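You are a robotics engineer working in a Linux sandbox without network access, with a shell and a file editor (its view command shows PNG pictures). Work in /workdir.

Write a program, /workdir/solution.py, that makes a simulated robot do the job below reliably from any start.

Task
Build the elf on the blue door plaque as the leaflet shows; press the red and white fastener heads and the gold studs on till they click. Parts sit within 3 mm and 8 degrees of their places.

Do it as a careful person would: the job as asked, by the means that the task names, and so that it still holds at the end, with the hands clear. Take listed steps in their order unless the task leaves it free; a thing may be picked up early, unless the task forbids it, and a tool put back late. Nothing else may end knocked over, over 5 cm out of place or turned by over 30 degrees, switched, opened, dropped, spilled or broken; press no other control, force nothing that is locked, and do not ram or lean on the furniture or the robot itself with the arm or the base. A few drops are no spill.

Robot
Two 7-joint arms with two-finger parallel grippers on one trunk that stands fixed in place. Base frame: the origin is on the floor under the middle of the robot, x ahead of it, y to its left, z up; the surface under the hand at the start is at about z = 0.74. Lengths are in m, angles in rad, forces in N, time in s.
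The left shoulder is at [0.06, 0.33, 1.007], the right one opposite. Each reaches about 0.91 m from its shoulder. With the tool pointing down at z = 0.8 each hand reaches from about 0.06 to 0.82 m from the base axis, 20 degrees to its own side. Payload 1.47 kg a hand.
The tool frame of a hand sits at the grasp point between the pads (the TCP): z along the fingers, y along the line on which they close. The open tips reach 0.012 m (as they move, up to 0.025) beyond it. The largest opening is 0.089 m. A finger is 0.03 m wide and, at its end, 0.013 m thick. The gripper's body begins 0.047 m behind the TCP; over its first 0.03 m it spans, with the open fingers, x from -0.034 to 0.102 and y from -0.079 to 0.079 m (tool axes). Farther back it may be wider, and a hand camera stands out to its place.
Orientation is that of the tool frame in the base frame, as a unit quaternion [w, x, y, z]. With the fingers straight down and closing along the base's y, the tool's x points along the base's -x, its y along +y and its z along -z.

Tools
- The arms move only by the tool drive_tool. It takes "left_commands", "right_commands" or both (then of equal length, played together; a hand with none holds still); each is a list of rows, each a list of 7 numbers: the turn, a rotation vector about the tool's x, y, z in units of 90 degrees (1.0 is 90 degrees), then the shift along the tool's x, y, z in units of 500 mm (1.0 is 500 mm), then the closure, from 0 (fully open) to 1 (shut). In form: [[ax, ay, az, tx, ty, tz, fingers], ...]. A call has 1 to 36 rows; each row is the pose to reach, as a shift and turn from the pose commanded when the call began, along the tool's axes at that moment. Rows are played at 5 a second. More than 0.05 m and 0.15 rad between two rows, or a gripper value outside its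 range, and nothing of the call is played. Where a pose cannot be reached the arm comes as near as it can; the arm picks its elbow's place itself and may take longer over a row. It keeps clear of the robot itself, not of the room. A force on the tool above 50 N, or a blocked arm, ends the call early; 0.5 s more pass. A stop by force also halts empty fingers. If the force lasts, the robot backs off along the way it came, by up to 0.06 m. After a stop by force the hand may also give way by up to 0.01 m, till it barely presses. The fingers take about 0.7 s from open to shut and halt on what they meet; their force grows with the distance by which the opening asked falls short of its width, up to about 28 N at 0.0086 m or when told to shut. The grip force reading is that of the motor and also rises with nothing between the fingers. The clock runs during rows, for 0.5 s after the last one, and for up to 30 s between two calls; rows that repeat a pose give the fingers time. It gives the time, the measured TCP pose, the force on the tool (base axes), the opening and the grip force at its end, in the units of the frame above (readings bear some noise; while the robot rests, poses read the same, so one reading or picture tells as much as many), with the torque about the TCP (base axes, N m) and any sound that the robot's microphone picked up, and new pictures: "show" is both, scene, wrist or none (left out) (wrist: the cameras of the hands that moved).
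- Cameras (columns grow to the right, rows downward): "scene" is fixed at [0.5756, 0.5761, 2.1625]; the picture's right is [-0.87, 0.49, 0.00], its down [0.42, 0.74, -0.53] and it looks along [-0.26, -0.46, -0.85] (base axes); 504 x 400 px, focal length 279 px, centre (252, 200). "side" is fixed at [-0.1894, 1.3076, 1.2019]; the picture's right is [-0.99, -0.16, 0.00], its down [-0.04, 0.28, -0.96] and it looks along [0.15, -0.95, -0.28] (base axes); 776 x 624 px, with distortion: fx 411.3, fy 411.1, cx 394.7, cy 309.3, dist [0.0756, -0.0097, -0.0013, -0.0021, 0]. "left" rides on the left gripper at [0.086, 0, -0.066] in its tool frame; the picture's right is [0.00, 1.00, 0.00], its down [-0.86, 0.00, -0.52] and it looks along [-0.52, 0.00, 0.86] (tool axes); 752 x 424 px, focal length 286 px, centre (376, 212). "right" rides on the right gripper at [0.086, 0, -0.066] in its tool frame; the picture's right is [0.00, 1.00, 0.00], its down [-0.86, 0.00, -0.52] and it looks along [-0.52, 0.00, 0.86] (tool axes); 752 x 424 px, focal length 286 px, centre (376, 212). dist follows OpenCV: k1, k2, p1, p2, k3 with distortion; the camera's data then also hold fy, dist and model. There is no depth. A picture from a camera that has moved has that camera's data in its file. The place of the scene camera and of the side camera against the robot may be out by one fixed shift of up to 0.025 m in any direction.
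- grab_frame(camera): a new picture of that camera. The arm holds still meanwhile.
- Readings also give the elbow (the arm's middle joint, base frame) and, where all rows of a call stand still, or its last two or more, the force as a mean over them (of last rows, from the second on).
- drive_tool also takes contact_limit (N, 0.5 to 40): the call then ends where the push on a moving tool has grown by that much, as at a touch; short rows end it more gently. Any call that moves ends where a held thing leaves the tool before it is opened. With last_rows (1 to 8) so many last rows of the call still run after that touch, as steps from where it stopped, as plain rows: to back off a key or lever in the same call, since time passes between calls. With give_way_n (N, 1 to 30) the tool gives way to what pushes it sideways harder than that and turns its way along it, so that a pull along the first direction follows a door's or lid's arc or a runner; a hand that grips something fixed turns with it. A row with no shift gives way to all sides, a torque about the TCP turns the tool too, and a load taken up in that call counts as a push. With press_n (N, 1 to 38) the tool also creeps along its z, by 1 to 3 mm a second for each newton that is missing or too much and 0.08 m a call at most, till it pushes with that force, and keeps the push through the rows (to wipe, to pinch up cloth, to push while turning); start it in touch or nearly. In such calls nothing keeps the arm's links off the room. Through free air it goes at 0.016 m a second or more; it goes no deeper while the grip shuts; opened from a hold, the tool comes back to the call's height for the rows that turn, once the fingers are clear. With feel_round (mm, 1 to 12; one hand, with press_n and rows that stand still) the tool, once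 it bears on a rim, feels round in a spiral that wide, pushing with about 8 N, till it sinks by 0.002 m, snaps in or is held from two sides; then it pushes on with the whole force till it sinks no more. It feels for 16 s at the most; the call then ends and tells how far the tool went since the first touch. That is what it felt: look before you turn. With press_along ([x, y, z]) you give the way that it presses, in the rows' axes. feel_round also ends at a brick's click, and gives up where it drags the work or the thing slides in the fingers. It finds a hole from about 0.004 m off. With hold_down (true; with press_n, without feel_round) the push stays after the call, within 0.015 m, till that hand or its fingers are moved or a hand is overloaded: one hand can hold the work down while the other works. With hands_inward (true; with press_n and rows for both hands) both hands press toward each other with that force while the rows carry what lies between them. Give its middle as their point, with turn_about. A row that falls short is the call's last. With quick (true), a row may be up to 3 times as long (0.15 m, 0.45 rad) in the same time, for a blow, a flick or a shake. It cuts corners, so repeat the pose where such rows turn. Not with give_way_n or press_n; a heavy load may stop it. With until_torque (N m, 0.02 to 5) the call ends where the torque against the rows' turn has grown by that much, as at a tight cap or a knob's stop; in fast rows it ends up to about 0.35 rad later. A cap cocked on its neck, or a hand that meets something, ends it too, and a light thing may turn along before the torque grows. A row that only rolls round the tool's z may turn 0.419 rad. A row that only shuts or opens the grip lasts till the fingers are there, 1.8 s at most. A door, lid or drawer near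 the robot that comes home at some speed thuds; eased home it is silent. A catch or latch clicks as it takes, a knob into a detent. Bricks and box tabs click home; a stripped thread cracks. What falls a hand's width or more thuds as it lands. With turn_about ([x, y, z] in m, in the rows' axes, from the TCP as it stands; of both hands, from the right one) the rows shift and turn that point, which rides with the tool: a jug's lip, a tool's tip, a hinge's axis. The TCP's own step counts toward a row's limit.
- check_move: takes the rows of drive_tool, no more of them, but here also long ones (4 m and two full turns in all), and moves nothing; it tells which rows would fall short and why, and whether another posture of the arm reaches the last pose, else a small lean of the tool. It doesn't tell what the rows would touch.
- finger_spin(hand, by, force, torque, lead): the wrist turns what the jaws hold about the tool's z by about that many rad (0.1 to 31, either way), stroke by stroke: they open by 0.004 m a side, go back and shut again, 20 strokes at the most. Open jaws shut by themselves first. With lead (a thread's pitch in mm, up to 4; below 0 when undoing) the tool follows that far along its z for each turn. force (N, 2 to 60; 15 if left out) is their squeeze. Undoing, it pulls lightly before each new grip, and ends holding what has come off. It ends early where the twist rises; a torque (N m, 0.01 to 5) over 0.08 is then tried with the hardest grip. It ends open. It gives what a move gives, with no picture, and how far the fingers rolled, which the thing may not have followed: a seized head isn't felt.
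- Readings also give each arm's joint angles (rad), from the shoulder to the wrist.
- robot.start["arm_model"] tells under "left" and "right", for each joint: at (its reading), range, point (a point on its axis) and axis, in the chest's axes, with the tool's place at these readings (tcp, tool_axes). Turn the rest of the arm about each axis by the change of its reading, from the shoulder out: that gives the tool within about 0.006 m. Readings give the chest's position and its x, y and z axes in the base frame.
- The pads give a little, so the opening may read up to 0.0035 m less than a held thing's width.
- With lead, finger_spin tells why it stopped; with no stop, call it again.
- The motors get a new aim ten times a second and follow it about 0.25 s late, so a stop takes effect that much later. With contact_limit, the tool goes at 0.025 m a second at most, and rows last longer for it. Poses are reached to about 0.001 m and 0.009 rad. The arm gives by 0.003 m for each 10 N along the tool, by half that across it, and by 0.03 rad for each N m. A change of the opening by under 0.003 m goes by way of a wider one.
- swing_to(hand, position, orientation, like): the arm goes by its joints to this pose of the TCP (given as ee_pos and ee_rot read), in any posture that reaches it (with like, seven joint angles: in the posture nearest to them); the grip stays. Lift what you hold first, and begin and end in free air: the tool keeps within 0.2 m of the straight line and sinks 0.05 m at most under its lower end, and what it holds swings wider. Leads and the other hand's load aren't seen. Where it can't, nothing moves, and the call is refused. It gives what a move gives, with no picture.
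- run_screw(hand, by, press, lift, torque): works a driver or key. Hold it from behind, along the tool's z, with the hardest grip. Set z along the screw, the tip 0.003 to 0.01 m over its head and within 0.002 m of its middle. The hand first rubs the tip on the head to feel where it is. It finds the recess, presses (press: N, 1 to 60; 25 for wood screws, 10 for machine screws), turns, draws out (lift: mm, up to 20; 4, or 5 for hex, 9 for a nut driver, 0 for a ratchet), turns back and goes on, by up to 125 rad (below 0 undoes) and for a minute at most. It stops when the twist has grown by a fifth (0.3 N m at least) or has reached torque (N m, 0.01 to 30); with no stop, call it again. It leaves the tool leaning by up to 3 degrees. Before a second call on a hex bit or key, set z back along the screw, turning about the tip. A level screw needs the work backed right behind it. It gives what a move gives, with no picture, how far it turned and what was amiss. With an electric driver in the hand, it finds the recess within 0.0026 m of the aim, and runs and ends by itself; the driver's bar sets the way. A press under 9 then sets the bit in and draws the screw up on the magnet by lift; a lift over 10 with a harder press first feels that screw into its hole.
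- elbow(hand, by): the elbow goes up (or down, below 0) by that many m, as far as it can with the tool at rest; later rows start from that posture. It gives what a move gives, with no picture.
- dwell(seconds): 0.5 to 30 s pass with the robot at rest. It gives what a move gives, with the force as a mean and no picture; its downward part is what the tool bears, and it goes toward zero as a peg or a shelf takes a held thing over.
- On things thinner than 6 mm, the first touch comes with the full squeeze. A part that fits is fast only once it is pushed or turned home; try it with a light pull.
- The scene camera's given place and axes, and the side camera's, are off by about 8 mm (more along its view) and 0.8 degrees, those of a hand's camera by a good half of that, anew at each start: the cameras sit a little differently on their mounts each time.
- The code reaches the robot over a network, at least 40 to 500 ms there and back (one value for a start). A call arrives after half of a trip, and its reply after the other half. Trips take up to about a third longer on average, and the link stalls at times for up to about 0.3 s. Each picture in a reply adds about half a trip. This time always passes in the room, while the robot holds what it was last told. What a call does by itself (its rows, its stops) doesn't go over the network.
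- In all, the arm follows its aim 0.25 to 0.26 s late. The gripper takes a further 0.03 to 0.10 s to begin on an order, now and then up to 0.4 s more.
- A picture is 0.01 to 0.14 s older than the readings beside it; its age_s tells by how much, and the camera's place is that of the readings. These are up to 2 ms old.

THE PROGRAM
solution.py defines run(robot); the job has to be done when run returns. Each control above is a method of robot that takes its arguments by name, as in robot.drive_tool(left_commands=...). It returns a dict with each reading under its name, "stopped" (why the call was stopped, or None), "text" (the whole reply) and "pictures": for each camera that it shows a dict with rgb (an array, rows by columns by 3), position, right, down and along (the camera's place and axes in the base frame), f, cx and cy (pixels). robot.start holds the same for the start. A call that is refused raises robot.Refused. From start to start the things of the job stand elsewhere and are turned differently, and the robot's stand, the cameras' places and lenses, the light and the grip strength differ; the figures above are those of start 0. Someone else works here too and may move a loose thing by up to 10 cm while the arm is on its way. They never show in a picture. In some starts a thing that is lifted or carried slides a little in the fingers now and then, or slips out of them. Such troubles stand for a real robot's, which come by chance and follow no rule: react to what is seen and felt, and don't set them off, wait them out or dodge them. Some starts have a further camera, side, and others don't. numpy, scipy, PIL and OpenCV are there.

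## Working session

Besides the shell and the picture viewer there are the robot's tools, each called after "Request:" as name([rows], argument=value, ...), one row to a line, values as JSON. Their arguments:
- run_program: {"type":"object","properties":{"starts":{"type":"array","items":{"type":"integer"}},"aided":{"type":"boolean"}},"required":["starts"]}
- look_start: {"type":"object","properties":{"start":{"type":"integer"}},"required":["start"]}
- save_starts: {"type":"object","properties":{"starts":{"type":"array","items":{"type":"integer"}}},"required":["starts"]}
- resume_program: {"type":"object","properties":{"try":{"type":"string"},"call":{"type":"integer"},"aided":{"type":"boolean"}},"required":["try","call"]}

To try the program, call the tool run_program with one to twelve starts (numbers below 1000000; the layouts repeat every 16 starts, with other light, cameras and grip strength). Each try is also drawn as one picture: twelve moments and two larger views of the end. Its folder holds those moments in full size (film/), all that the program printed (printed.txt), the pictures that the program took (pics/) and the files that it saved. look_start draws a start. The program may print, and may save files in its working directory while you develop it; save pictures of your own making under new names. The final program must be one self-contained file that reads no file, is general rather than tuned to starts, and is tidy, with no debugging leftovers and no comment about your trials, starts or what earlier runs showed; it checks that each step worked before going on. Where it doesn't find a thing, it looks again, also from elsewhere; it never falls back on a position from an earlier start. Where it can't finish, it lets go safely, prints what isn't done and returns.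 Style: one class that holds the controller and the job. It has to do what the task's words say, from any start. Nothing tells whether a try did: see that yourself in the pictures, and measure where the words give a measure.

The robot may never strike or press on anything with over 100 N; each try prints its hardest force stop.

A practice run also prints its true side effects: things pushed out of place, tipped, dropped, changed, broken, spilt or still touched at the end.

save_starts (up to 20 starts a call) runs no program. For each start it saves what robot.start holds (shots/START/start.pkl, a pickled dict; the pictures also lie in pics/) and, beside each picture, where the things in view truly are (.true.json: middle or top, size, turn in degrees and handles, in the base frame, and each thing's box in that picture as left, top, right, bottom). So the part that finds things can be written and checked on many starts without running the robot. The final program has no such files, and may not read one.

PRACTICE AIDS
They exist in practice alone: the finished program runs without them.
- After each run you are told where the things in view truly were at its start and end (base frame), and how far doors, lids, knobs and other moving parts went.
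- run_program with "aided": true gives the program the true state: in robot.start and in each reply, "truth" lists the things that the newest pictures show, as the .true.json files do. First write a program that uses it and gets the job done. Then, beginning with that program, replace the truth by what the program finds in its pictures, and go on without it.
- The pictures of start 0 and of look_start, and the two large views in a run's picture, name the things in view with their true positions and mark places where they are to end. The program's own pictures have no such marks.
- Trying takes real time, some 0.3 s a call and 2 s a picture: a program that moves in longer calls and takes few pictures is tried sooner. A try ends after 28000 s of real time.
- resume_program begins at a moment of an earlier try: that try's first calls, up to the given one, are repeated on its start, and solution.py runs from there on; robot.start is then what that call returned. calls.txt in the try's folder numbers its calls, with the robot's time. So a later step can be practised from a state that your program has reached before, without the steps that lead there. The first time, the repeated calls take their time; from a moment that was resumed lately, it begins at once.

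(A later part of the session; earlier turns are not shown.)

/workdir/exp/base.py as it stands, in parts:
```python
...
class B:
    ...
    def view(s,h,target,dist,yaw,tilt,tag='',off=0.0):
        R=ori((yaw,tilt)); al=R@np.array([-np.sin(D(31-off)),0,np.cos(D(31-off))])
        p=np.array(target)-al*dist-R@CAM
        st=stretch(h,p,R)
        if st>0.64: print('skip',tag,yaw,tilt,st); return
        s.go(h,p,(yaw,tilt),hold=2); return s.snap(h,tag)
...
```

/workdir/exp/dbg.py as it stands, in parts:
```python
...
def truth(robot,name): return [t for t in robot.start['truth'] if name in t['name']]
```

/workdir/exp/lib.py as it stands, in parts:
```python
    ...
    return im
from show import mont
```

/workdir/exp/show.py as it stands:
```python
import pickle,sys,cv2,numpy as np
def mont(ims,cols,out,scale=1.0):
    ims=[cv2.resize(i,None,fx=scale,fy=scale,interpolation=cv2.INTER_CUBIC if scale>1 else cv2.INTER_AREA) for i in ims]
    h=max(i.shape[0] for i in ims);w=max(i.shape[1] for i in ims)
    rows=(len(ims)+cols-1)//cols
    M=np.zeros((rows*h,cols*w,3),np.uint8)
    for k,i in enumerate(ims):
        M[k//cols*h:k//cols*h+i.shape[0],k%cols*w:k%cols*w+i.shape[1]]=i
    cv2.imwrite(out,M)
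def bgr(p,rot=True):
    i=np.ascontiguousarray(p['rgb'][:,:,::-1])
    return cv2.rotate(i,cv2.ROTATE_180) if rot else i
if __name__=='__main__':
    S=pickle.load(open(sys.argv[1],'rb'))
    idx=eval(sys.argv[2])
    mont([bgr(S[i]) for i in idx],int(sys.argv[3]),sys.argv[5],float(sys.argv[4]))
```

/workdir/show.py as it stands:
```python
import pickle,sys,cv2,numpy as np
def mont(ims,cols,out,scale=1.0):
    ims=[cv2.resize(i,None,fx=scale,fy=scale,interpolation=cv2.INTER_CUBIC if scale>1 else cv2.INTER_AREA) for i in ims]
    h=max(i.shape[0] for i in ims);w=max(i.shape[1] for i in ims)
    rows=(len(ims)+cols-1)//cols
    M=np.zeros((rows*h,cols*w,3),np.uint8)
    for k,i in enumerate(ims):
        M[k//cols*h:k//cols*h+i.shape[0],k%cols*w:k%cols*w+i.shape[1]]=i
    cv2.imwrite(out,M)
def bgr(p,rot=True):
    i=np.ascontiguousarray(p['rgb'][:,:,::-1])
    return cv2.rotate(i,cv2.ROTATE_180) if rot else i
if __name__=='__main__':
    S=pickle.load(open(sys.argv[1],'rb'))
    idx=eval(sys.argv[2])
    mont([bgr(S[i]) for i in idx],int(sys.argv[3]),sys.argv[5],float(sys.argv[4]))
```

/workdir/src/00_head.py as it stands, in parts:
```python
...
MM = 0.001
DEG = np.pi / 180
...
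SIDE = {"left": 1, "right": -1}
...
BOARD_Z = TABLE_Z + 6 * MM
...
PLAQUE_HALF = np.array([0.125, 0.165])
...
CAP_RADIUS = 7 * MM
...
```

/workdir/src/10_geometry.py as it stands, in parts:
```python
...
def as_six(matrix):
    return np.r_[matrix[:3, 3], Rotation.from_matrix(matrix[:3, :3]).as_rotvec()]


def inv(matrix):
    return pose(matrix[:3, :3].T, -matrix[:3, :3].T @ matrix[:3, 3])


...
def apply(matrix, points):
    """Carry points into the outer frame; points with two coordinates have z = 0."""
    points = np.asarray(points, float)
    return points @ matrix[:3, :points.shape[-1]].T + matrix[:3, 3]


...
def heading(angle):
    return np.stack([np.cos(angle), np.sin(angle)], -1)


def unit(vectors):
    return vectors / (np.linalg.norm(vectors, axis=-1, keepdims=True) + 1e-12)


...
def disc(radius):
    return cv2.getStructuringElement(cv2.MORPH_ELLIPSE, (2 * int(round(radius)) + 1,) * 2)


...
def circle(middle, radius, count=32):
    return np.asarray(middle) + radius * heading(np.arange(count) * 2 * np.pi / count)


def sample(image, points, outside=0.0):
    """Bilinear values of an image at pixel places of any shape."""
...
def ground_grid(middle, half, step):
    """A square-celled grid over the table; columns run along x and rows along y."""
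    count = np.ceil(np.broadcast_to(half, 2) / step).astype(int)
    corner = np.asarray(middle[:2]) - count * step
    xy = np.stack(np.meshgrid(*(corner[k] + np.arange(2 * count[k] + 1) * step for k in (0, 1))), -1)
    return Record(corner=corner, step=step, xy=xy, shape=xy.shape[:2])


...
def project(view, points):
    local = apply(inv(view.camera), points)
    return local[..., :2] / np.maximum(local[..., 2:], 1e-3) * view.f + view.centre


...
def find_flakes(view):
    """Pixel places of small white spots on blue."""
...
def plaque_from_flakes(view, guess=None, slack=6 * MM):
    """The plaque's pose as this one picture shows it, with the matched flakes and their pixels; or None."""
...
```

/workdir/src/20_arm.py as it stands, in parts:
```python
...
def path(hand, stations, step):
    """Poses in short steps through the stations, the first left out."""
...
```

Request:
run_program(starts=[25,26,27,28,29,30,31], aided=true)

```text
start 25: the program ran to its end; ended at 120 s after 65 calls; force stops 0; side effects: none; picture: runs/012_start25/film.png
truly, at the start (base frame, m): door plaque middle [0.562, 0.127, 0.756], turned -89.0 degrees; elf hand middle [0.759, -0.146, 0.743], turned -16.0 degrees; elf boot middle [0.472, -0.251, 0.749], turned -172.0 degrees; elf hand middle [0.511, 0.523, 0.758], turned -155.0 degrees; elf boot middle [0.609, 0.363, 0.749], turned -145.0 degrees; elf sleeve middle [0.48, -0.347, 0.743], turned 124.0 degrees; elf sleeve middle [0.724, 0.374, 0.746], turned 118.0 degrees; elf thigh middle [0.418, 0.363, 0.755], turned -116.0 degrees; elf thigh middle [0.381, 0.466, 0.748], turned 8.0 degrees; elf tunic middle [0.6, -0.097, 0.763], turned -30.0 degrees; elf head middle [0.683, 0.594, 0.756], turned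 105.0 degrees; fastener head middle [0.374, -0.253, 0.745], turned 40.0 degrees; fastener head middle [0.522, -0.144, 0.751], turned 47.0 degrees; fastener head middle [0.384, -0.339, 0.745], turned 155.0 degrees; fastener head middle [0.603, -0.307, 0.751], turned 146.0 degrees; fastener head middle [0.358, 0.029, 0.745], turned -10.0 degrees
truly, at the end (base frame, m): door plaque middle [0.562, 0.127, 0.756], turned -89.0 degrees; elf hand middle [0.759, -0.146, 0.743], turned -16.0 degrees; elf boot middle [0.472, -0.251, 0.749], turned -172.0 degrees; elf hand middle [0.511, 0.523, 0.758], turned -155.0 degrees; elf boot middle [0.609, 0.363, 0.749], turned -145.0 degrees; elf sleeve middle [0.48, -0.347, 0.743], turned 124.0 degrees; elf sleeve middle [0.724, 0.374, 0.746], turned 118.0 degrees; elf thigh middle [0.418, 0.363, 0.755], turned -116.0 degrees; elf thigh middle [0.381, 0.466, 0.748], turned 8.0 degrees; elf tunic middle [0.6, -0.097, 0.763], turned -30.0 degrees; elf head middle [0.683, 0.594, 0.756], turned 105.0 degrees; fastener head middle [0.374, -0.253, 0.745], turned 40.0 degrees; fastener head middle [0.522, -0.144, 0.751], turned 47.0 degrees; fastener head middle [0.384, -0.339, 0.745], turned 155.0 degrees; fastener head middle [0.603, -0.307, 0.751], turned 146.0 degrees; fastener head middle [0.358, 0.029, 0.745], turned -10.0 degrees
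SWING [ 0.65 -0.39 -0.28  2.16 -0.11  1.36 -2.72] [ 0.81 -0.41 -0.4   2.15 -0.16  1.37 -2.67]
SWING [ 0.7  -0.12 -0.19  2.06 -0.03  1.2  -2.62] [ 0.7  -0.12 -0.19  2.06 -0.02  1.2  -2.62]
left 5 scatter 0.11 [ 4.91  1.22  1.13  0.06 -0.22 -0.38] [561.2  127.63 752.76   0.02  -0.   -88.28]
SWING [ 0.46  0.14 -0.27  2.24 -2.63  0.3   2.78] [ 1.42  1.29 -1.61  2.41 -0.73 -0.98  1.71]
SWING [ 1.42  1.29 -1.61  2.43 -0.73 -0.98  1.71] [ 1.43  1.2  -1.58  2.44 -0.7  -0.93  1.61]
SWING [ 0.89  1.41 -1.87  1.55 -1.69 -1.33  3.06] [ 0.57  0.16 -0.5   2.13 -0.58  0.52  1.18]
right 5 scatter 0.10 [ 2.54 -0.45 -2.37 -0.1  -0.28 -0.31] [563.05 127.78 755.11  -0.04   0.   -88.55]
SWING [ 1.11  1.57 -1.24  0.5   3.08 -0.62 -1.67] [ 1.43  1.22 -1.2   1.49 -1.07  0.08  2.26]
SWING [ 1.03  0.67 -1.78  2.39 -1.82 -1.27  1.08] [-0.15 -0.48 -0.04  2.73  0.68  0.59 -1.31]

start 26: the program ran to its end; ended at 81 s after 50 calls; force stops 0; side effects: none; picture: runs/012_start26/film.png
truly, at the start (base frame, m): door plaque middle [0.674, 0.122, 0.756], turned -88.0 degrees; elf hand middle [0.531, -0.227, 0.749], turned -69.0 degrees; elf boot middle [0.749, -0.299, 0.749], turned 69.0 degrees; elf hand middle [0.527, 0.386, 0.758], turned -106.0 degrees; elf boot middle [0.679, 0.359, 0.756], turned -102.0 degrees; elf sleeve middle [0.541, -0.387, 0.743], turned -169.0 degrees; elf sleeve middle [0.852, 0.426, 0.743], turned 116.0 degrees; elf thigh middle [0.619, 0.582, 0.746], turned -10.0 degrees; elf thigh middle [0.488, 0.569, 0.748], turned 76.0 degrees; elf tunic middle [0.766, -0.135, 0.763], turned -180.0 degrees; elf head middle [0.76, 0.551, 0.758], turned -173.0 degrees; fastener head middle [0.499, -0.046, 0.751], turned 127.0 degrees; fastener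 head middle [0.652, -0.197, 0.751], turned -100.0 degrees; fastener head middle [0.577, -0.081, 0.751], turned -45.0 degrees; fastener head middle [0.602, -0.191, 0.751], turned 30.0 degrees; fastener head middle [0.638, -0.287, 0.751], turned -2.0 degrees
truly, at the end (base frame, m): door plaque middle [0.674, 0.122, 0.756], turned -88.0 degrees; elf hand middle [0.531, -0.227, 0.749], turned -69.0 degrees; elf boot middle [0.749, -0.299, 0.749], turned 69.0 degrees; elf hand middle [0.527, 0.386, 0.758], turned -106.0 degrees; elf boot middle [0.679, 0.359, 0.756], turned -102.0 degrees; elf sleeve middle [0.541, -0.387, 0.743], turned -169.0 degrees; elf sleeve middle [0.852, 0.426, 0.743], turned 116.0 degrees; elf thigh middle [0.619, 0.582, 0.746], turned -10.0 degrees; elf thigh middle [0.488, 0.569, 0.748], turned 76.0 degrees; elf tunic middle [0.766, -0.135, 0.763], turned -180.0 degrees; elf head middle [0.76, 0.551, 0.758], turned -173.0 degrees; fastener head middle [0.499, -0.046, 0.751], turned 127.0 degrees; fastener head middle [0.652, -0.197, 0.751], turned -100.0 degrees; fastener head middle [0.577, -0.081, 0.751], turned -45.0 degrees; fastener head middle [0.602, -0.191, 0.751], turned 30.0 degrees; fastener head middle [0.638, -0.287, 0.751], turned -2.0 degrees
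SWING [ 1.06 -0.45 -0.57  2.04 -0.24  1.48 -2.58] [ 0.86 -0.4  -0.43  2.05 -0.16  1.46 -2.66]
SWING [ 0.52 -0.07  0.01  2.07  0.    1.14 -2.62] [ 0.75 -0.07 -0.22  2.07 -0.02  1.14 -2.6 ]
left 5 scatter 1.09 [ 0.47  2.35 11.89 -0.44 -0.29  0.79] [673.54 121.45 752.29  -0.24  -0.2  -88.11]
right 5 scatter 0.11 [-3.08  1.76 -3.4   0.41 -0.08 -0.27] [672.71 122.87 755.59   0.21  -0.04 -87.59]

start 27: the program ran to its end; ended at 102 s after 50 calls; force stops 0; side effects: none; picture: runs/012_start27/film.png
truly, at the start (base frame, m): door plaque middle [0.602, -0.025, 0.756], turned -90.0 degrees; elf hand middle [0.567, -0.475, 0.748], turned -112.0 degrees; elf boot middle [0.688, -0.468, 0.751], turned -63.0 degrees; elf hand middle [0.544, 0.364, 0.758], turned -147.0 degrees; elf boot middle [0.588, 0.205, 0.758], turned 128.0 degrees; elf sleeve middle [0.507, -0.344, 0.749], turned -167.0 degrees; elf sleeve middle [0.794, 0.156, 0.743], turned 87.0 degrees; elf thigh middle [0.476, 0.179, 0.753], turned 92.0 degrees; elf thigh middle [0.441, 0.35, 0.754], turned -34.0 degrees; elf tunic middle [0.722, -0.288, 0.763], turned 128.0 degrees; elf head middle [0.678, 0.445, 0.758], turned 102.0 degrees; fastener head middle [0.522, -0.277, 0.751], turned 45.0 degrees; fastener head middle [0.428, -0.336, 0.745], turned 45.0 degrees; fastener head middle [0.46, -0.185, 0.745], turned 130.0 degrees; fastener head middle [0.565, -0.313, 0.751], turned -53.0 degrees; fastener head middle [0.466, -0.454, 0.751], turned 91.0 degrees
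truly, at the end (base frame, m): door plaque middle [0.602, -0.025, 0.756], turned -90.0 degrees; elf hand middle [0.567, -0.475, 0.748], turned -112.0 degrees; elf boot middle [0.688, -0.468, 0.751], turned -63.0 degrees; elf hand middle [0.544, 0.364, 0.758], turned -147.0 degrees; elf boot middle [0.588, 0.205, 0.758], turned 128.0 degrees; elf sleeve middle [0.507, -0.344, 0.749], turned -167.0 degrees; elf sleeve middle [0.794, 0.156, 0.743], turned 87.0 degrees; elf thigh middle [0.476, 0.179, 0.753], turned 92.0 degrees; elf thigh middle [0.441, 0.35, 0.754], turned -34.0 degrees; elf tunic middle [0.722, -0.288, 0.763], turned 128.0 degrees; elf head middle [0.678, 0.445, 0.758], turned 102.0 degrees; fastener head middle [0.522, -0.277, 0.751], turned 45.0 degrees; fastener head middle [0.428, -0.336, 0.745], turned 45.0 degrees; fastener head middle [0.46, -0.185, 0.745], turned 130.0 degrees; fastener head middle [0.565, -0.313, 0.751], turned -53.0 degrees; fastener head middle [0.466, -0.454, 0.751], turned 91.0 degrees
SWING [ 0.83 -0.19 -0.33  1.99 -0.06  1.33 -2.62] [ 0.83 -0.19 -0.33  1.99 -0.06  1.33 -2.62]
SWING [ 2.02 -0.72 -1.58  1.78 -0.73  1.41 -2.55] [ 0.04  0.14  0.04  1.83 -0.01  1.17 -3.06]
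left 5 scatter 0.34 [-0.46 -5.28 -3.09 -0.46  0.03  0.03] [601.34 -25.56 753.38  -0.05   0.04 -90.15]
right 5 scatter 0.14 [  1.44  -1.38 -13.93   0.02   0.07   0.32] [601.69 -24.23 754.87   0.02  -0.03 -90.15]

start 28: the program ran to its end; ended at 85 s after 50 calls; force stops 0; side effects: none; picture: runs/012_start28/film.png
truly, at the start (base frame, m): door plaque middle [0.689, 0.131, 0.756], turned -88.0 degrees; elf hand middle [0.562, -0.254, 0.749], turned 36.0 degrees; elf boot middle [0.813, -0.29, 0.754], turned -72.0 degrees; elf hand middle [0.56, 0.614, 0.747], turned 6.0 degrees; elf boot middle [0.651, 0.383, 0.758], turned -4.0 degrees; elf sleeve middle [0.588, -0.105, 0.749], turned -127.0 degrees; elf sleeve middle [0.761, 0.373, 0.749], turned 46.0 degrees; elf thigh middle [0.545, 0.37, 0.755], turned -22.0 degrees; elf thigh middle [0.532, 0.493, 0.748], turned 127.0 degrees; elf tunic middle [0.815, -0.146, 0.762], turned -10.0 degrees; elf head middle [0.811, 0.579, 0.758], turned -94.0 degrees; fastener head middle [0.652, -0.176, 0.751], turned 104.0 degrees; fastener head middle [0.525, -0.268, 0.745], turned 147.0 degrees; fastener head middle [0.632, -0.338, 0.745], turned 85.0 degrees; fastener head middle [0.606, -0.187, 0.751], turned 39.0 degrees; fastener head middle [0.511, -0.194, 0.745], turned -39.0 degrees
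truly, at the end (base frame, m): door plaque middle [0.689, 0.131, 0.756], turned -88.0 degrees; elf hand middle [0.562, -0.254, 0.749], turned 36.0 degrees; elf boot middle [0.813, -0.29, 0.754], turned -72.0 degrees; elf hand middle [0.56, 0.614, 0.747], turned 6.0 degrees; elf boot middle [0.651, 0.383, 0.758], turned -4.0 degrees; elf sleeve middle [0.588, -0.105, 0.749], turned -127.0 degrees; elf sleeve middle [0.761, 0.373, 0.749], turned 46.0 degrees; elf thigh middle [0.545, 0.37, 0.755], turned -22.0 degrees; elf thigh middle [0.532, 0.493, 0.748], turned 127.0 degrees; elf tunic middle [0.815, -0.146, 0.762], turned -10.0 degrees; elf head middle [0.811, 0.579, 0.758], turned -94.0 degrees; fastener head middle [0.525, -0.268, 0.745], turned 147.0 degrees; fastener head middle [0.632, -0.338, 0.745], turned 85.0 degrees; fastener head middle [0.606, -0.187, 0.751], turned 39.0 degrees; fastener head middle [0.511, -0.194, 0.745], turned -39.0 degrees; fastener head middle [0.541, -0.297, 0.751], turned 92.0 degrees
SWING [ 1.26 -0.59 -0.92  2.16 -0.47  1.38 -2.62] [ 0.64 -0.35 -0.47  2.19 -0.16  1.28 -2.89]
SWING [ 1.47 -0.44 -0.86  2.02 -0.34  1.43 -2.43] [ 0.87 -0.28 -0.41  2.04 -0.11  1.37 -2.63]
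left 5 scatter 0.10 [ 2.3  -3.06  1.03  0.08  0.05  0.1 ] [689.05 131.55 753.22   0.03  -0.   -88.49]
right 5 scatter 0.10 [-2.08 -1.57  0.81 -0.38 -0.03  0.41] [689.94 129.83 755.28  -0.08  -0.06 -88.64]

start 29: the program ran to its end; ended at 102 s after 53 calls; force stops 0; side effects: none; picture: runs/012_start29/film.png
truly, at the start (base frame, m): door plaque middle [0.614, 0.027, 0.756], turned -90.0 degrees; elf hand middle [0.499, -0.298, 0.749], turned 146.0 degrees; elf boot middle [0.441, -0.44, 0.747], turned -32.0 degrees; elf hand middle [0.543, 0.288, 0.749], turned 158.0 degrees; elf boot middle [0.452, 0.433, 0.751], turned -12.0 degrees; elf sleeve middle [0.534, -0.174, 0.749], turned -146.0 degrees; elf sleeve middle [0.547, 0.482, 0.747], turned 139.0 degrees; elf thigh middle [0.769, 0.226, 0.749], turned -3.0 degrees; elf thigh middle [0.434, 0.29, 0.746], turned 86.0 degrees; elf tunic middle [0.773, -0.37, 0.756], turned -97.0 degrees; elf head middle [0.728, 0.464, 0.758], turned 132.0 degrees; fastener head middle [0.59, -0.373, 0.751], turned 80.0 degrees; fastener head middle [0.411, -0.252, 0.745], turned 49.0 degrees; fastener head middle [0.559, -0.123, 0.745], turned -117.0 degrees; fastener head middle [0.715, -0.178, 0.751], turned -170.0 degrees; fastener head middle [0.591, -0.267, 0.751], turned 167.0 degrees
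truly, at the end (base frame, m): door plaque middle [0.614, 0.027, 0.756], turned -90.0 degrees; elf hand middle [0.499, -0.298, 0.749], turned 146.0 degrees; elf boot middle [0.441, -0.44, 0.747], turned -32.0 degrees; elf hand middle [0.543, 0.288, 0.749], turned 158.0 degrees; elf boot middle [0.452, 0.433, 0.751], turned -12.0 degrees; elf sleeve middle [0.534, -0.174, 0.749], turned -146.0 degrees; elf sleeve middle [0.547, 0.482, 0.747], turned 139.0 degrees; elf thigh middle [0.769, 0.226, 0.749], turned -3.0 degrees; elf thigh middle [0.434, 0.29, 0.746], turned 86.0 degrees; elf tunic middle [0.773, -0.37, 0.756], turned -97.0 degrees; elf head middle [0.728, 0.464, 0.758], turned 132.0 degrees; fastener head middle [0.59, -0.373, 0.751], turned 80.0 degrees; fastener head middle [0.411, -0.252, 0.745], turned 49.0 degrees; fastener head middle [0.559, -0.123, 0.745], turned -117.0 degrees; fastener head middle [0.591, -0.267, 0.751], turned 167.0 degrees; fastener head middle [0.404, -0.114, 0.745], turned -157.0 degrees
SWING [ 0.68 -0.24 -0.24  2.19 -0.06  1.18 -2.67] [ 0.77 -0.24 -0.33  2.19 -0.08  1.18 -2.65]
SWING [ 1.49 -0.4  -0.87  1.99 -0.31  1.43 -2.44] [ 0.87 -0.26 -0.38  2.   -0.1   1.38 -2.63]
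left 5 scatter 0.32 [-3.13 -1.19 -1.83 -0.21 -0.32 -0.16] [614.32  27.44 753.29   0.07  -0.03 -89.66]
right 5 scatter 0.14 [-0.38 -1.8   1.93 -0.09 -0.18 -0.19] [613.98  25.75 755.04  -0.03  -0.04 -89.93]
SWING [ 1.41  1.45 -1.28  1.32  3.08 -0.13 -1.67] [ 1.48  1.53 -1.54  1.76 -0.74 -0.36  2.23]

start 30: the program ran to its end; ended at 93 s after 50 calls; force stops 0; side effects: none; picture: runs/012_start30/film.png
truly, at the start (base frame, m): door plaque middle [0.559, -0.032, 0.756], turned -88.0 degrees; elf hand middle [0.429, -0.253, 0.749], turned -91.0 degrees; elf boot middle [0.69, -0.481, 0.747], turned -7.0 degrees; elf hand middle [0.523, 0.352, 0.758], turned -145.0 degrees; elf boot middle [0.588, 0.205, 0.758], turned -5.0 degrees; elf sleeve middle [0.443, -0.508, 0.743], turned 96.0 degrees; elf sleeve middle [0.771, 0.26, 0.743], turned 160.0 degrees; elf thigh middle [0.414, 0.159, 0.748], turned -43.0 degrees; elf thigh middle [0.41, 0.333, 0.749], turned -55.0 degrees; elf tunic middle [0.553, -0.322, 0.761], turned -9.0 degrees; elf head middle [0.661, 0.418, 0.76], turned 13.0 degrees; fastener head middle [0.429, -0.413, 0.751], turned 48.0 degrees; fastener head middle [0.377, -0.516, 0.745], turned -24.0 degrees; fastener head middle [0.431, -0.337, 0.751], turned 39.0 degrees; fastener head middle [0.426, -0.372, 0.751], turned 162.0 degrees; fastener head middle [0.497, -0.262, 0.751], turned 19.0 degrees
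truly, at the end (base frame, m): door plaque middle [0.559, -0.032, 0.756], turned -88.0 degrees; elf hand middle [0.429, -0.253, 0.749], turned -91.0 degrees; elf boot middle [0.69, -0.481, 0.747], turned -7.0 degrees; elf hand middle [0.523, 0.352, 0.758], turned -145.0 degrees; elf boot middle [0.588, 0.205, 0.758], turned -5.0 degrees; elf sleeve middle [0.443, -0.508, 0.743], turned 96.0 degrees; elf sleeve middle [0.771, 0.26, 0.743], turned 160.0 degrees; elf thigh middle [0.414, 0.159, 0.748], turned -43.0 degrees; elf thigh middle [0.41, 0.333, 0.749], turned -55.0 degrees; elf tunic middle [0.553, -0.322, 0.761], turned -9.0 degrees; elf head middle [0.661, 0.418, 0.76], turned 13.0 degrees; fastener head middle [0.429, -0.413, 0.751], turned 48.0 degrees; fastener head middle [0.377, -0.516, 0.745], turned -24.0 degrees; fastener head middle [0.431, -0.337, 0.751], turned 39.0 degrees; fastener head middle [0.426, -0.372, 0.751], turned 162.0 degrees; fastener head middle [0.497, -0.262, 0.751], turned 19.0 degrees
SWING [ 0.5  -0.    0.08  1.97  0.    1.18 -2.57] [ 0.5  -0.    0.08  1.97  0.    1.18 -2.57]
SWING [ 1.58 -0.94 -1.    2.21 -0.74  1.57 -2.3 ] [ 0.77 -0.42 -0.52  2.27 -0.22  1.26 -2.79]
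left 5 scatter 0.13 [-1.17 -1.77  1.2  -0.13  0.15 -0.3 ] [557.24 -32.62 752.98  -0.01   0.1  -87.76]
right 5 scatter 0.09 [ 0.43  1.53  2.15 -0.24 -0.05 -0.11] [558.73 -31.21 755.36   0.03   0.04 -87.86]

start 31: the program crashed; ended at 18 s after 8 calls; force stops 0; side effects: none; picture: runs/012_start31/film.png
truly, at the start (base frame, m): door plaque middle [0.724, 0.115, 0.756], turned 92.0 degrees; elf hand middle [0.535, -0.221, 0.748], turned -41.0 degrees; elf boot middle [0.848, -0.343, 0.746], turned -98.0 degrees; elf hand middle [0.678, 0.621, 0.746], turned 45.0 degrees; elf boot middle [0.613, 0.332, 0.754], turned 8.0 degrees; elf sleeve middle [0.633, -0.326, 0.747], turned -159.0 degrees; elf sleeve middle [0.727, 0.362, 0.758], turned 39.0 degrees; elf thigh middle [0.586, 0.482, 0.754], turned -114.0 degrees; elf thigh middle [0.665, 0.485, 0.755], turned 156.0 degrees; elf tunic middle [0.79, -0.111, 0.763], turned -94.0 degrees; elf head middle [0.897, 0.526, 0.757], turned 18.0 degrees; fastener head middle [0.748, -0.349, 0.745], turned 138.0 degrees; fastener head middle [0.513, -0.175, 0.745], turned -178.0 degrees; fastener head middle [0.625, -0.265, 0.751], turned -165.0 degrees; fastener head middle [0.695, -0.194, 0.751], turned -123.0 degrees; fastener head middle [0.716, -0.235, 0.751], turned 172.0 degrees
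truly, at the end (base frame, m): door plaque middle [0.724, 0.115, 0.756], turned 92.0 degrees; elf hand middle [0.535, -0.221, 0.748], turned -41.0 degrees; elf boot middle [0.848, -0.343, 0.746], turned -98.0 degrees; elf hand middle [0.678, 0.621, 0.746], turned 45.0 degrees; elf boot middle [0.613, 0.332, 0.754], turned 8.0 degrees; elf sleeve middle [0.633, -0.326, 0.747], turned -159.0 degrees; elf sleeve middle [0.727, 0.362, 0.758], turned 39.0 degrees; elf thigh middle [0.586, 0.482, 0.754], turned -114.0 degrees; elf thigh middle [0.665, 0.485, 0.755], turned 156.0 degrees; elf tunic middle [0.79, -0.111, 0.763], turned -94.0 degrees; elf head middle [0.897, 0.526, 0.757], turned 18.0 degrees; fastener head middle [0.748, -0.349, 0.745], turned 138.0 degrees; fastener head middle [0.513, -0.175, 0.745], turned -178.0 degrees; fastener head middle [0.625, -0.265, 0.751], turned -165.0 degrees; fastener head middle [0.695, -0.194, 0.751], turned -123.0 degrees; fastener head middle [0.716, -0.235, 0.751], turned 172.0 degrees
SWING [ 0.61 -0.51 -0.29  2.22 -0.14  1.41 -2.77] [ 0.81 -0.55 -0.44  2.22 -0.22  1.43 -2.68]
SWING [-0.85 -0.27  0.19  2.    0.05  1.4   2.46] [-0.85 -0.27  0.19  2.    0.05  1.4   2.46]
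Traceback (most recent call last):
  File "solution.py", line 815, in run
    b.tag='cal'; S,sc=b.calibrate(h,rough); print(h,len(S),'scatter %.2f'%sc,as_six(b.mount[h])*K6,as_six(b.plaque[h])*K6)
                                    ^^^^^
UnboundLocalError: cannot access local variable 'rough' where it is not associated with a value
```

```bash
cd /workdir && cat >> exp/lib.py <<'E'
def load(n):
    d=sorted(glob.glob('/workdir/runs/*_start%d'%n))[-1] if isinstance(n,int) else '/workdir/runs/'+n
    S=pickle.load(open(d+'/shots.pkl','rb')); mount,plaque=pickle.load(open(d+'/cal.pkl','rb'))
    for v in S: v.rgb=v.rgb.astype(np.float32); v.free=v.free.astype(np.float32); v.camera=v.given@mount[v.hand]
    try: T=pickle.load(open(d+'/truth.pkl','rb'))
    except Exception: T=None
    return S,plaque,T
K6=np.array([1e3,1e3,1e3,57.3,57.3,57.3])
E
cat > exp/c1.py <<'E'
exec(open('exp/lib.py').read().replace('from show import mont','import sys; sys.path.insert(0,"exp"); from show import mont'))
for n in (26,27,29):
    S,P,T=load(n)
    for v in S:
        if v.tag=='cal' and v.hand=='left':
            s=plaque_from_flakes(v,P['left'],30*MM); print(n,len(find_flakes(v)),s and (len(s.points),as_six(inv(P['left'])@s.pose)*K6))
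for n in range(16,31):
    S,P,T=load(n)
    for h in SIDE:
        out=[]
        for v in S:
            if v.tag=='cal' and v.hand==h:
                cs=[]
                for pts in ([(95,-60),(-95,-60),(70,100),(-70,100),(100,50),(-100,-100),(100,-100),(-100,60)],[(0,0),(0,-20),(15,-10),(-15,10),(0,20),(-20,-20)],[(100,-160),(-100,-160),(0,-160),(80,-160),(-80,-160)]):
                    u=project(v,apply(P[h],np.array(pts)*MM)); ok=sample(v.free,u)>.9
                    cs.append(np.median(sample(cv2.blur(v.rgb,(3,3)),u)[ok],0) if ok.any() else np.full(3,np.nan))
                out.append(np.r_[tuple(cs)])
        out=np.array(out); print(n,h[0],np.round(np.nanmedian(out,0)).astype(int),'lightblue G per view',np.round(out[:,4]))
E
sed -i 's/^from show import mont/import sys; sys.path.insert(0,"\/workdir\/exp")\nfrom show import mont/' exp/lib.py; python3 exp/c1.py 2>&1 | grep -v Warn
```

```text
26 52 (50, array([ 0.22, -0.12,  0.25, -0.04,  0.37, -0.04]))
26 56 (52, array([-0.04,  0.13,  0.48, -0.04,  0.43, -0.  ]))
26 48 (48, array([ 0.12, -0.01,  0.34, -0.12,  0.22, -0.02]))
26 51 (50, array([-0.04, -0.02,  0.22,  0.04,  0.16, -0.02]))
26 47 (47, array([ 0.01,  0.41,  0.24, -0.11,  0.29, -0.06]))
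27 56 (53, array([ 0.11,  0.12,  0.05, -0.03,  0.15,  0.  ]))
27 62 (53, array([-0.01, -0.08,  0.17,  0.08,  0.2 ,  0.02]))
27 54 (52, array([-0.01, -0.02,  0.08, -0.09,  0.05,  0.02]))
27 48 (48, array([-0.11, -0.01, -0.12,  0.01, -0.12,  0.  ]))
27 45 (44, array([ 0.08, -0.06,  0.09, -0.05, -0.01, -0.01]))
29 57 (49, array([-0.11,  0.05, -0.14, -0.04,  0.02, -0.  ]))
29 72 (53, array([ 0.08,  0.14, -0.27, -0.02, -0.01,  0.02]))
29 50 (49, array([-0.01, -0.08, -0.05,  0.01, -0.05,  0.01]))
29 63 (50, array([-0.09, -0.01, -0.2 ,  0.01, -0.04,  0.01]))
29 44 (44, array([ 0.12, -0.04,  0.25, -0.02,  0.01, -0.02]))
16 l [ 57  65  92 108 123 155 232 228 218] lightblue G per view [123. 104. 119. 127. 132.]
16 r [ 61  69  92 108 124 156 238 238 230] lightblue G per view [124. 127. 127. 121. 118.]
17 l [ 52  64  95  97 117 155 217 224 228] lightblue G per view [118. 111. 116. 117. 123.]
17 r [ 49  52  75  88  93 121 220 200 193] lightblue G per view [ 91. 100.  84.  93.  95.]
18 l [ 65  72 102 110 127 166 232 231 232] lightblue G per view [129. 113. 136. 126. 127.]
18 r [ 56  61  88 101 114 146 216 210 207] lightblue G per view [114. 115. 103. 107. 117.]
19 l [ 49  61  96 110 129 165 224 223 218] lightblue G per view [129. 121. 122. 136. 137.]
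19 r [ 59  70 100 118 134 172 253 249 243] lightblue G per view [136. 131. 134. 134. 149.]
20 l [ 46  52  73  80  90 115 193 184 177] lightblue G per view [ 87.  88.  90. 103. 105.]
20 r [ 52  59  84  87  99 132 204 198 196] lightblue G per view [108. 109.  90.  92.  99.]
21 l [ 72  82 116 122 140 180 251 251 251] lightblue G per view [152. 123. 140. 132. 156.]
21 r [ 73  84 124 128 147 189 255 255 255] lightblue G per view [149. 147. 130. 136. 176.]
22 l [ 51  63  99 102 122 166 222 228 235] lightblue G per view [125. 107. 122. 106. 136.]
22 r [ 49  62  92  84 100 138 205 212 219] lightblue G per view [116. 100.  82.  83. 121.]
23 l [ 49  56  79  90 102 127 203 198 192] lightblue G per view [102.  92.  84. 102. 113.]
23 r [ 58  67  95 100 115 146 234 231 223] lightblue G per view [125. 112. 113. 115. 128.]
24 l [ 55  70 107 110 134 179 243 245 246] lightblue G per view [128. 133. 136. 140. 134.]
24 r [ 56  69 101 105 126 165 239 236 231] lightblue G per view [137. 122. 115. 126. 129.]
25 l [ 56  67 100 102 122 160 223 229 230] lightblue G per view [124. 113. 121. 122. 134.]
25 r [ 63  76 112 106 129 173 247 253 255] lightblue G per view [129. 130. 123. 129. 151.]
26 l [ 55  64  95 103 124 164 231 236 236] lightblue G per view [124. 125. 128. 117. 109.]
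26 r [ 51  60  82  82  99 128 190 195 189] lightblue G per view [101.  99.  93. 101.  99.]
27 l [ 56  66  96 107 121 151 223 221 215] lightblue G per view [130. 108. 117. 121. 130.]
27 r [ 55  65  92  98 115 150 212 214 211] lightblue G per view [114. 116. 115. 100. 123.]
28 l [ 66  79 122 122 145 185 243 249 250] lightblue G per view [150. 131. 144. 145. 153.]
28 r [ 72  85 115 117 140 173 254 255 254] lightblue G per view [141. 124. 136. 144. 140.]
29 l [ 59  68 105 104 120 162 228 229 237] lightblue G per view [129. 112. 120. 116. 132.]
29 r [ 66  77 113 123 142 185 243 245 247] lightblue G per view [142. 143. 126. 116. 147.]
30 l [ 55  66  97  99 120 159 214 219 220] lightblue G per view [123. 110. 120. 125. 120.]
30 r [ 51  61  91  95 116 155 211 217 219] lightblue G per view [109. 120. 123. 107. 116.]
```

```bash
cd /workdir && cat >> exp/lib.py <<'E'
def loadn(n):
    S,P,T=load(n)
    if not hasattr(S[0],'gain'):
      for h in P:
        cs=[]
        for v in S:
            if v.tag=='cal' and v.hand==h:
                u=project(v,apply(P[h],np.array([(0,0),(0,-20),(15,-10),(-15,10),(0,20),(-20,-20)])*MM)); ok=sample(v.free,u)>.9
                if ok.any(): cs.append(np.median(sample(cv2.blur(v.rgb,(3,3)),u)[ok],0))
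        g=np.float32((105,122,159))/np.median(cs,0)
        for v in S:
            if v.hand==h: v.rgb=v.rgb*np.float32(g)
    return S,P,T
def u8(a): return np.ascontiguousarray(np.clip(a[...,::-1],0,255).astype(np.uint8))
E
cat > exp/c2.py <<'E'
exec(open('exp/lib.py').read())
ims=[]
for n,i in ((21,2),(28,2),(20,2),(19,2),(21,3),(26,2)):
    S,P,T=loadn(n); v=[v for v in S if v.tag=='survey' and v.hand=='right'][i]
    im=u8(v.rgb)[:330,100:600]; ims.append(cv2.resize(im,None,fx=1.25,fy=1.25,interpolation=cv2.INTER_CUBIC))
mont(ims,3,'v/a.png')
E
python3 exp/c2.py
```

```text
(no output)
```

View /workdir/v/a.png

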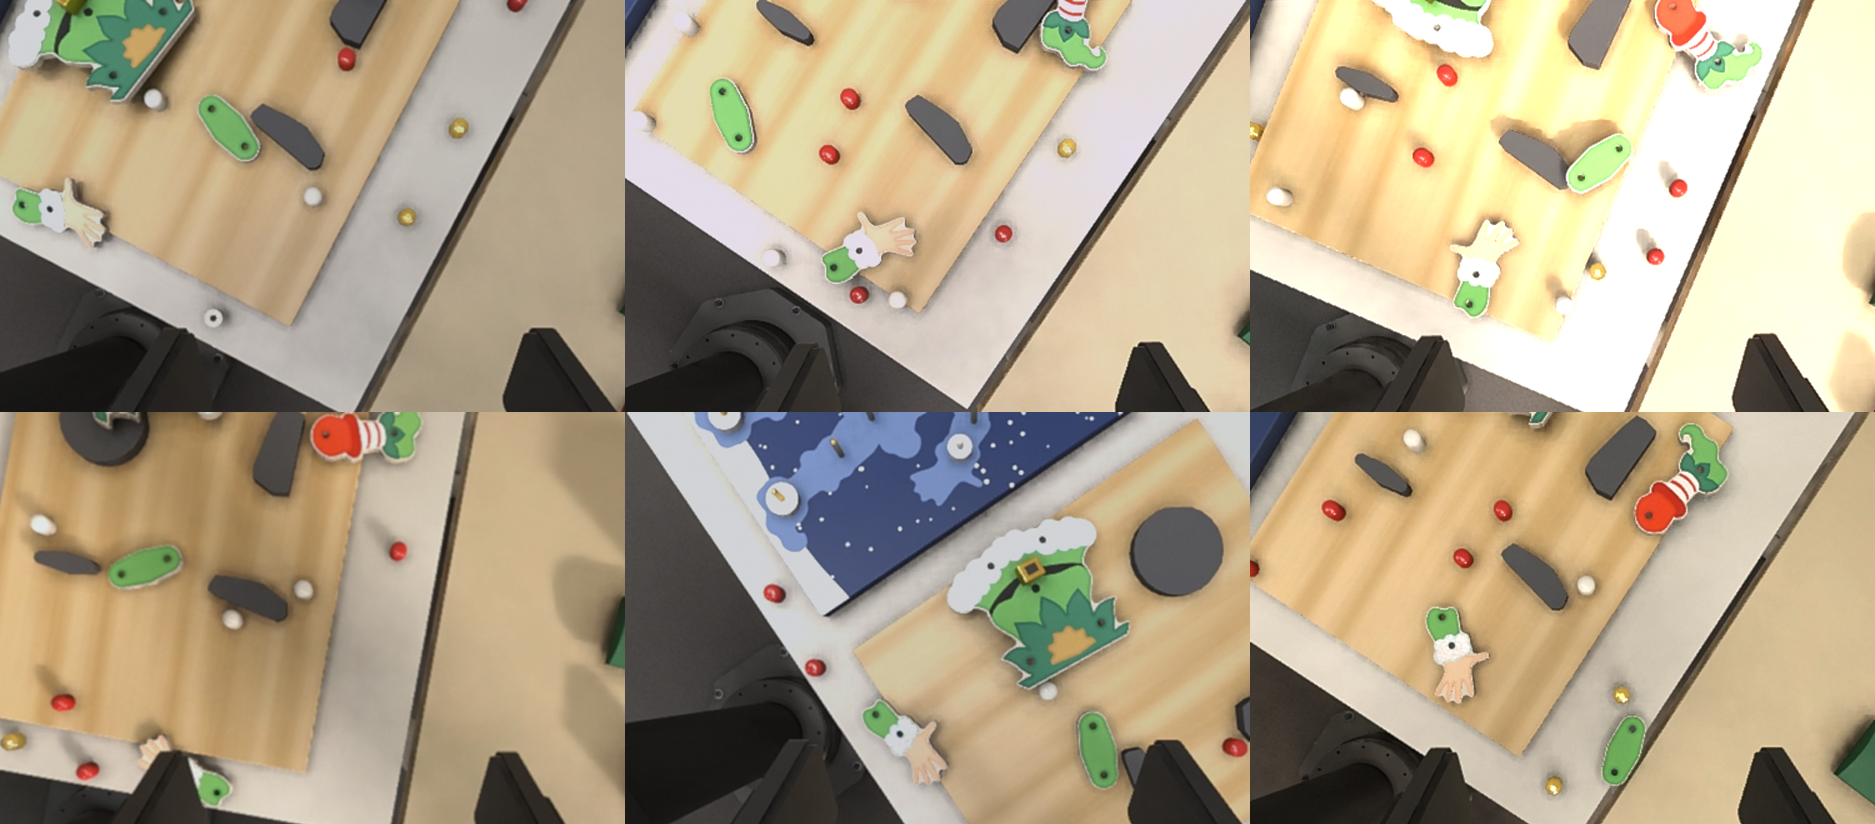

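```bash
cd /workdir && cat > src/15_caps.py <<'E'


# ---------------------------------------------------------------- caps: the fastener heads and the studs

def edge_field(view, blur):
    """Each pixel's edge direction as a doubled angle, of length 1 where the edge stands well out of the grain."""
    smooth = cv2.GaussianBlur(np.log(view.rgb + 30), (0, 0), blur)
    gx, gy = (cv2.Sobel(smooth, cv2.CV_32F, *order) for order in ((1, 0), (0, 1)))
    power = (gx ** 2 + gy ** 2).sum(-1)
    field = np.dstack([(gx ** 2 - gy ** 2).sum(-1), 2 * (gx * gy).sum(-1)])
    return field * (view.free / (power + 12 * np.percentile(power[::4, ::4], 35) + 1e-3))[..., None]


def across_sight(view, points):
    """Pixel steps for one metre in two directions across the line of sight to each point."""
    sight = unit(points - view.camera[:3, 3])
    first = unit(np.cross(sight, view.camera[:3, 1]))
    return [(project(view, points + MM * way) - project(view, points)) / MM for way in (first, np.cross(sight, first))]


def roundness(view, field, points):
    """How well the picture's edges follow a cap-sized ring round each point, from -1 to 1."""
    middle, (first, second) = project(view, points), across_sight(view, points)
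    total = 0
    for cos, sin in heading(np.arange(20) * 18 * DEG):
        way = cos * first + sin * second
        angle = np.arctan2(way[..., 1], way[..., 0])
        total += np.max([(sample(field, middle + way * radius) * heading(2 * angle)).sum(-1)
                         for radius in (CAP_RADIUS - 0.3 * MM, CAP_RADIUS + 0.9 * MM)], 0)
    return total / 20


def cap_tones(view, point):
    """The picture's colours inside a cap at this point."""
    first, second = across_sight(view, point)
    spots = np.vstack([circle((0, 0), radius * MM, count) for radius, count in ((2, 6), (3.5, 12), (5, 18))])
    return sample(view.rgb, project(view, point) + spots[:, :1] * first + spots[:, 1:] * second)


def spot_caps(view, middle, half):
    """Round things of a cap's size in a stretch of the table: place, roundness and colour."""
    grid = ground_grid(middle, half, 1.2 * MM)
    points = np.dstack([grid.xy, np.full(grid.shape, BOARD_Z + 3 * MM)]).astype(np.float32)
    sight = points - view.camera[:3, 3]
    usable = (sample(view.free, project(view, points)) > 0.9) & (unit(sight)[..., 2] < -0.6)
    scale = view.f * MM / (view.camera[2, 3] - BOARD_Z)
    score = np.zeros(grid.shape, np.float32)
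    score[usable] = roundness(view, edge_field(view, 0.7 * scale), points[usable])
    score = cv2.GaussianBlur(score, (0, 0), 0.8)
    peaks = (score > 0.3) & (score == cv2.dilate(score, disc(7)))
    return [Record(place=place, score=value, tones=cap_tones(view, place), view=view)
            for place, value in zip(points[peaks], score[peaks])]
E
cat > exp/c3.py <<'E'
exec(open('exp/lib.py').read())
out={}
for n in range(16,31):
    S,P,T=loadn(n); p=P['right'][:3,3]; t0=time.time(); C=[]
    for v in S:
        if v.hand=='right' and v.tag in('survey','cal'):
            for c in spot_caps(v,p+[0.03,-0.25,0],(0.27,0.3)):
                u=np.int32(project(v,c.place)+.5); pad=cv2.copyMakeBorder(u8(v.rgb),20,20,20,20,0); c.patch=pad[u[1]+4:u[1]+36,u[0]+4:u[0]+36]; c.tag=v.tag; c.view=None
                l=apply(inv(P['right']),c.place)
                if (abs(l[:2])>PLAQUE_HALF).any(): C.append(c)
    out[n]=C; print(n,len(C),'%.1fs'%(time.time()-t0))
pickle.dump(out,open('exp/spots.pkl','wb'))
E
python3 exp/c3.py; cat > exp/c4.py <<'E'
exec(open('exp/lib.py').read())
out=pickle.load(open('exp/spots.pkl','rb')); ims=[]
for n,C in out.items():
    C=sorted(C,key=lambda c:-c.score); K=[]
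    for c in C:
        if all(np.linalg.norm(c.place-k.place)>0.009 for k in K): K.append(c)
    for c in (K+[None]*22)[:22]:
        im=np.zeros((76,64,3),np.uint8)
        if c: im[:64]=cv2.resize(c.patch,(64,64),interpolation=cv2.INTER_CUBIC); cv2.putText(im,'%d %.2f'%(n,c.score),(0,74),0,.38,(0,255,255))
        ims.append(im)
mont(ims,22,'v/a.png')
E
python3 exp/c4.py
```

```text
Shell command timed out.
Tool interaction exceeded 880.0 seconds.
```

View /workdir/v/a.png

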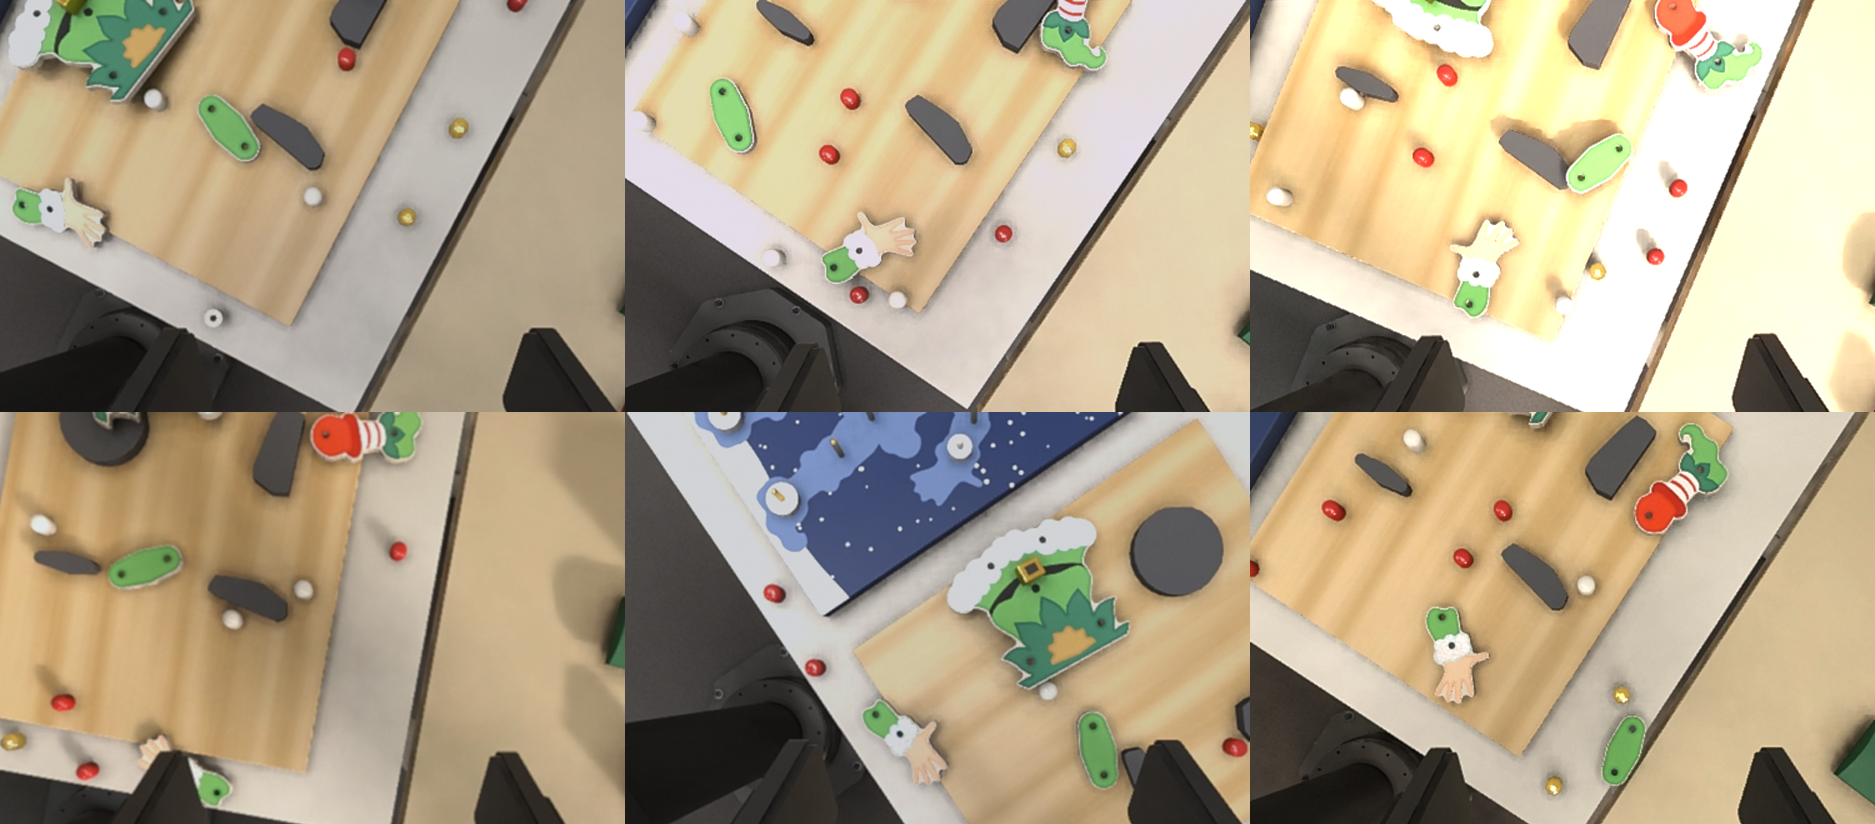

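```bash

```

```text
(no output)
```

```bash
cd /workdir && pkill -f exp/c3.py; pkill -f exp/c4.py; free -m; sed -i 's/u\[0\]+4:u\[0\]+36\];/u[0]+4:u[0]+36].copy();/; s/range(16,31)/eval(sys.argv[1])/' exp/c3.py; cat > py <<'E'
#!/bin/bash
# bounded python
ulimit -v 2600000; export OMP_NUM_THREADS=1 OPENBLAS_NUM_THREADS=1; exec timeout ${T:-300} python3 -u "$@"
E
chmod +x py; T=100 ./py exp/c3.py "[16]"
```

```text
               total        used        free      shared  buff/cache   available
Mem:            3987         250        3828          13          64        3736
Swap:              0           0           0
16 377 6.6s
```

```bash
cd /workdir && T=250 ./py exp/c3.py "range(16,31)" | tr '\n' ';'; ./py exp/c4.py
```

```text
16 377 6.6s;17 438 8.4s;18 489 8.5s;19 346 7.8s;20 478 7.9s;21 445 6.8s;22 332 5.5s;23 422 6.9s;24 503 7.7s;25 448 7.0s;26 459 6.8s;27 319 6.7s;28 438 8.0s;29 398 7.0s;30 421 5.9s;
python3.13: can't open file '/workdir/exp/c4.py': [Errno 2] No such file or directory
```

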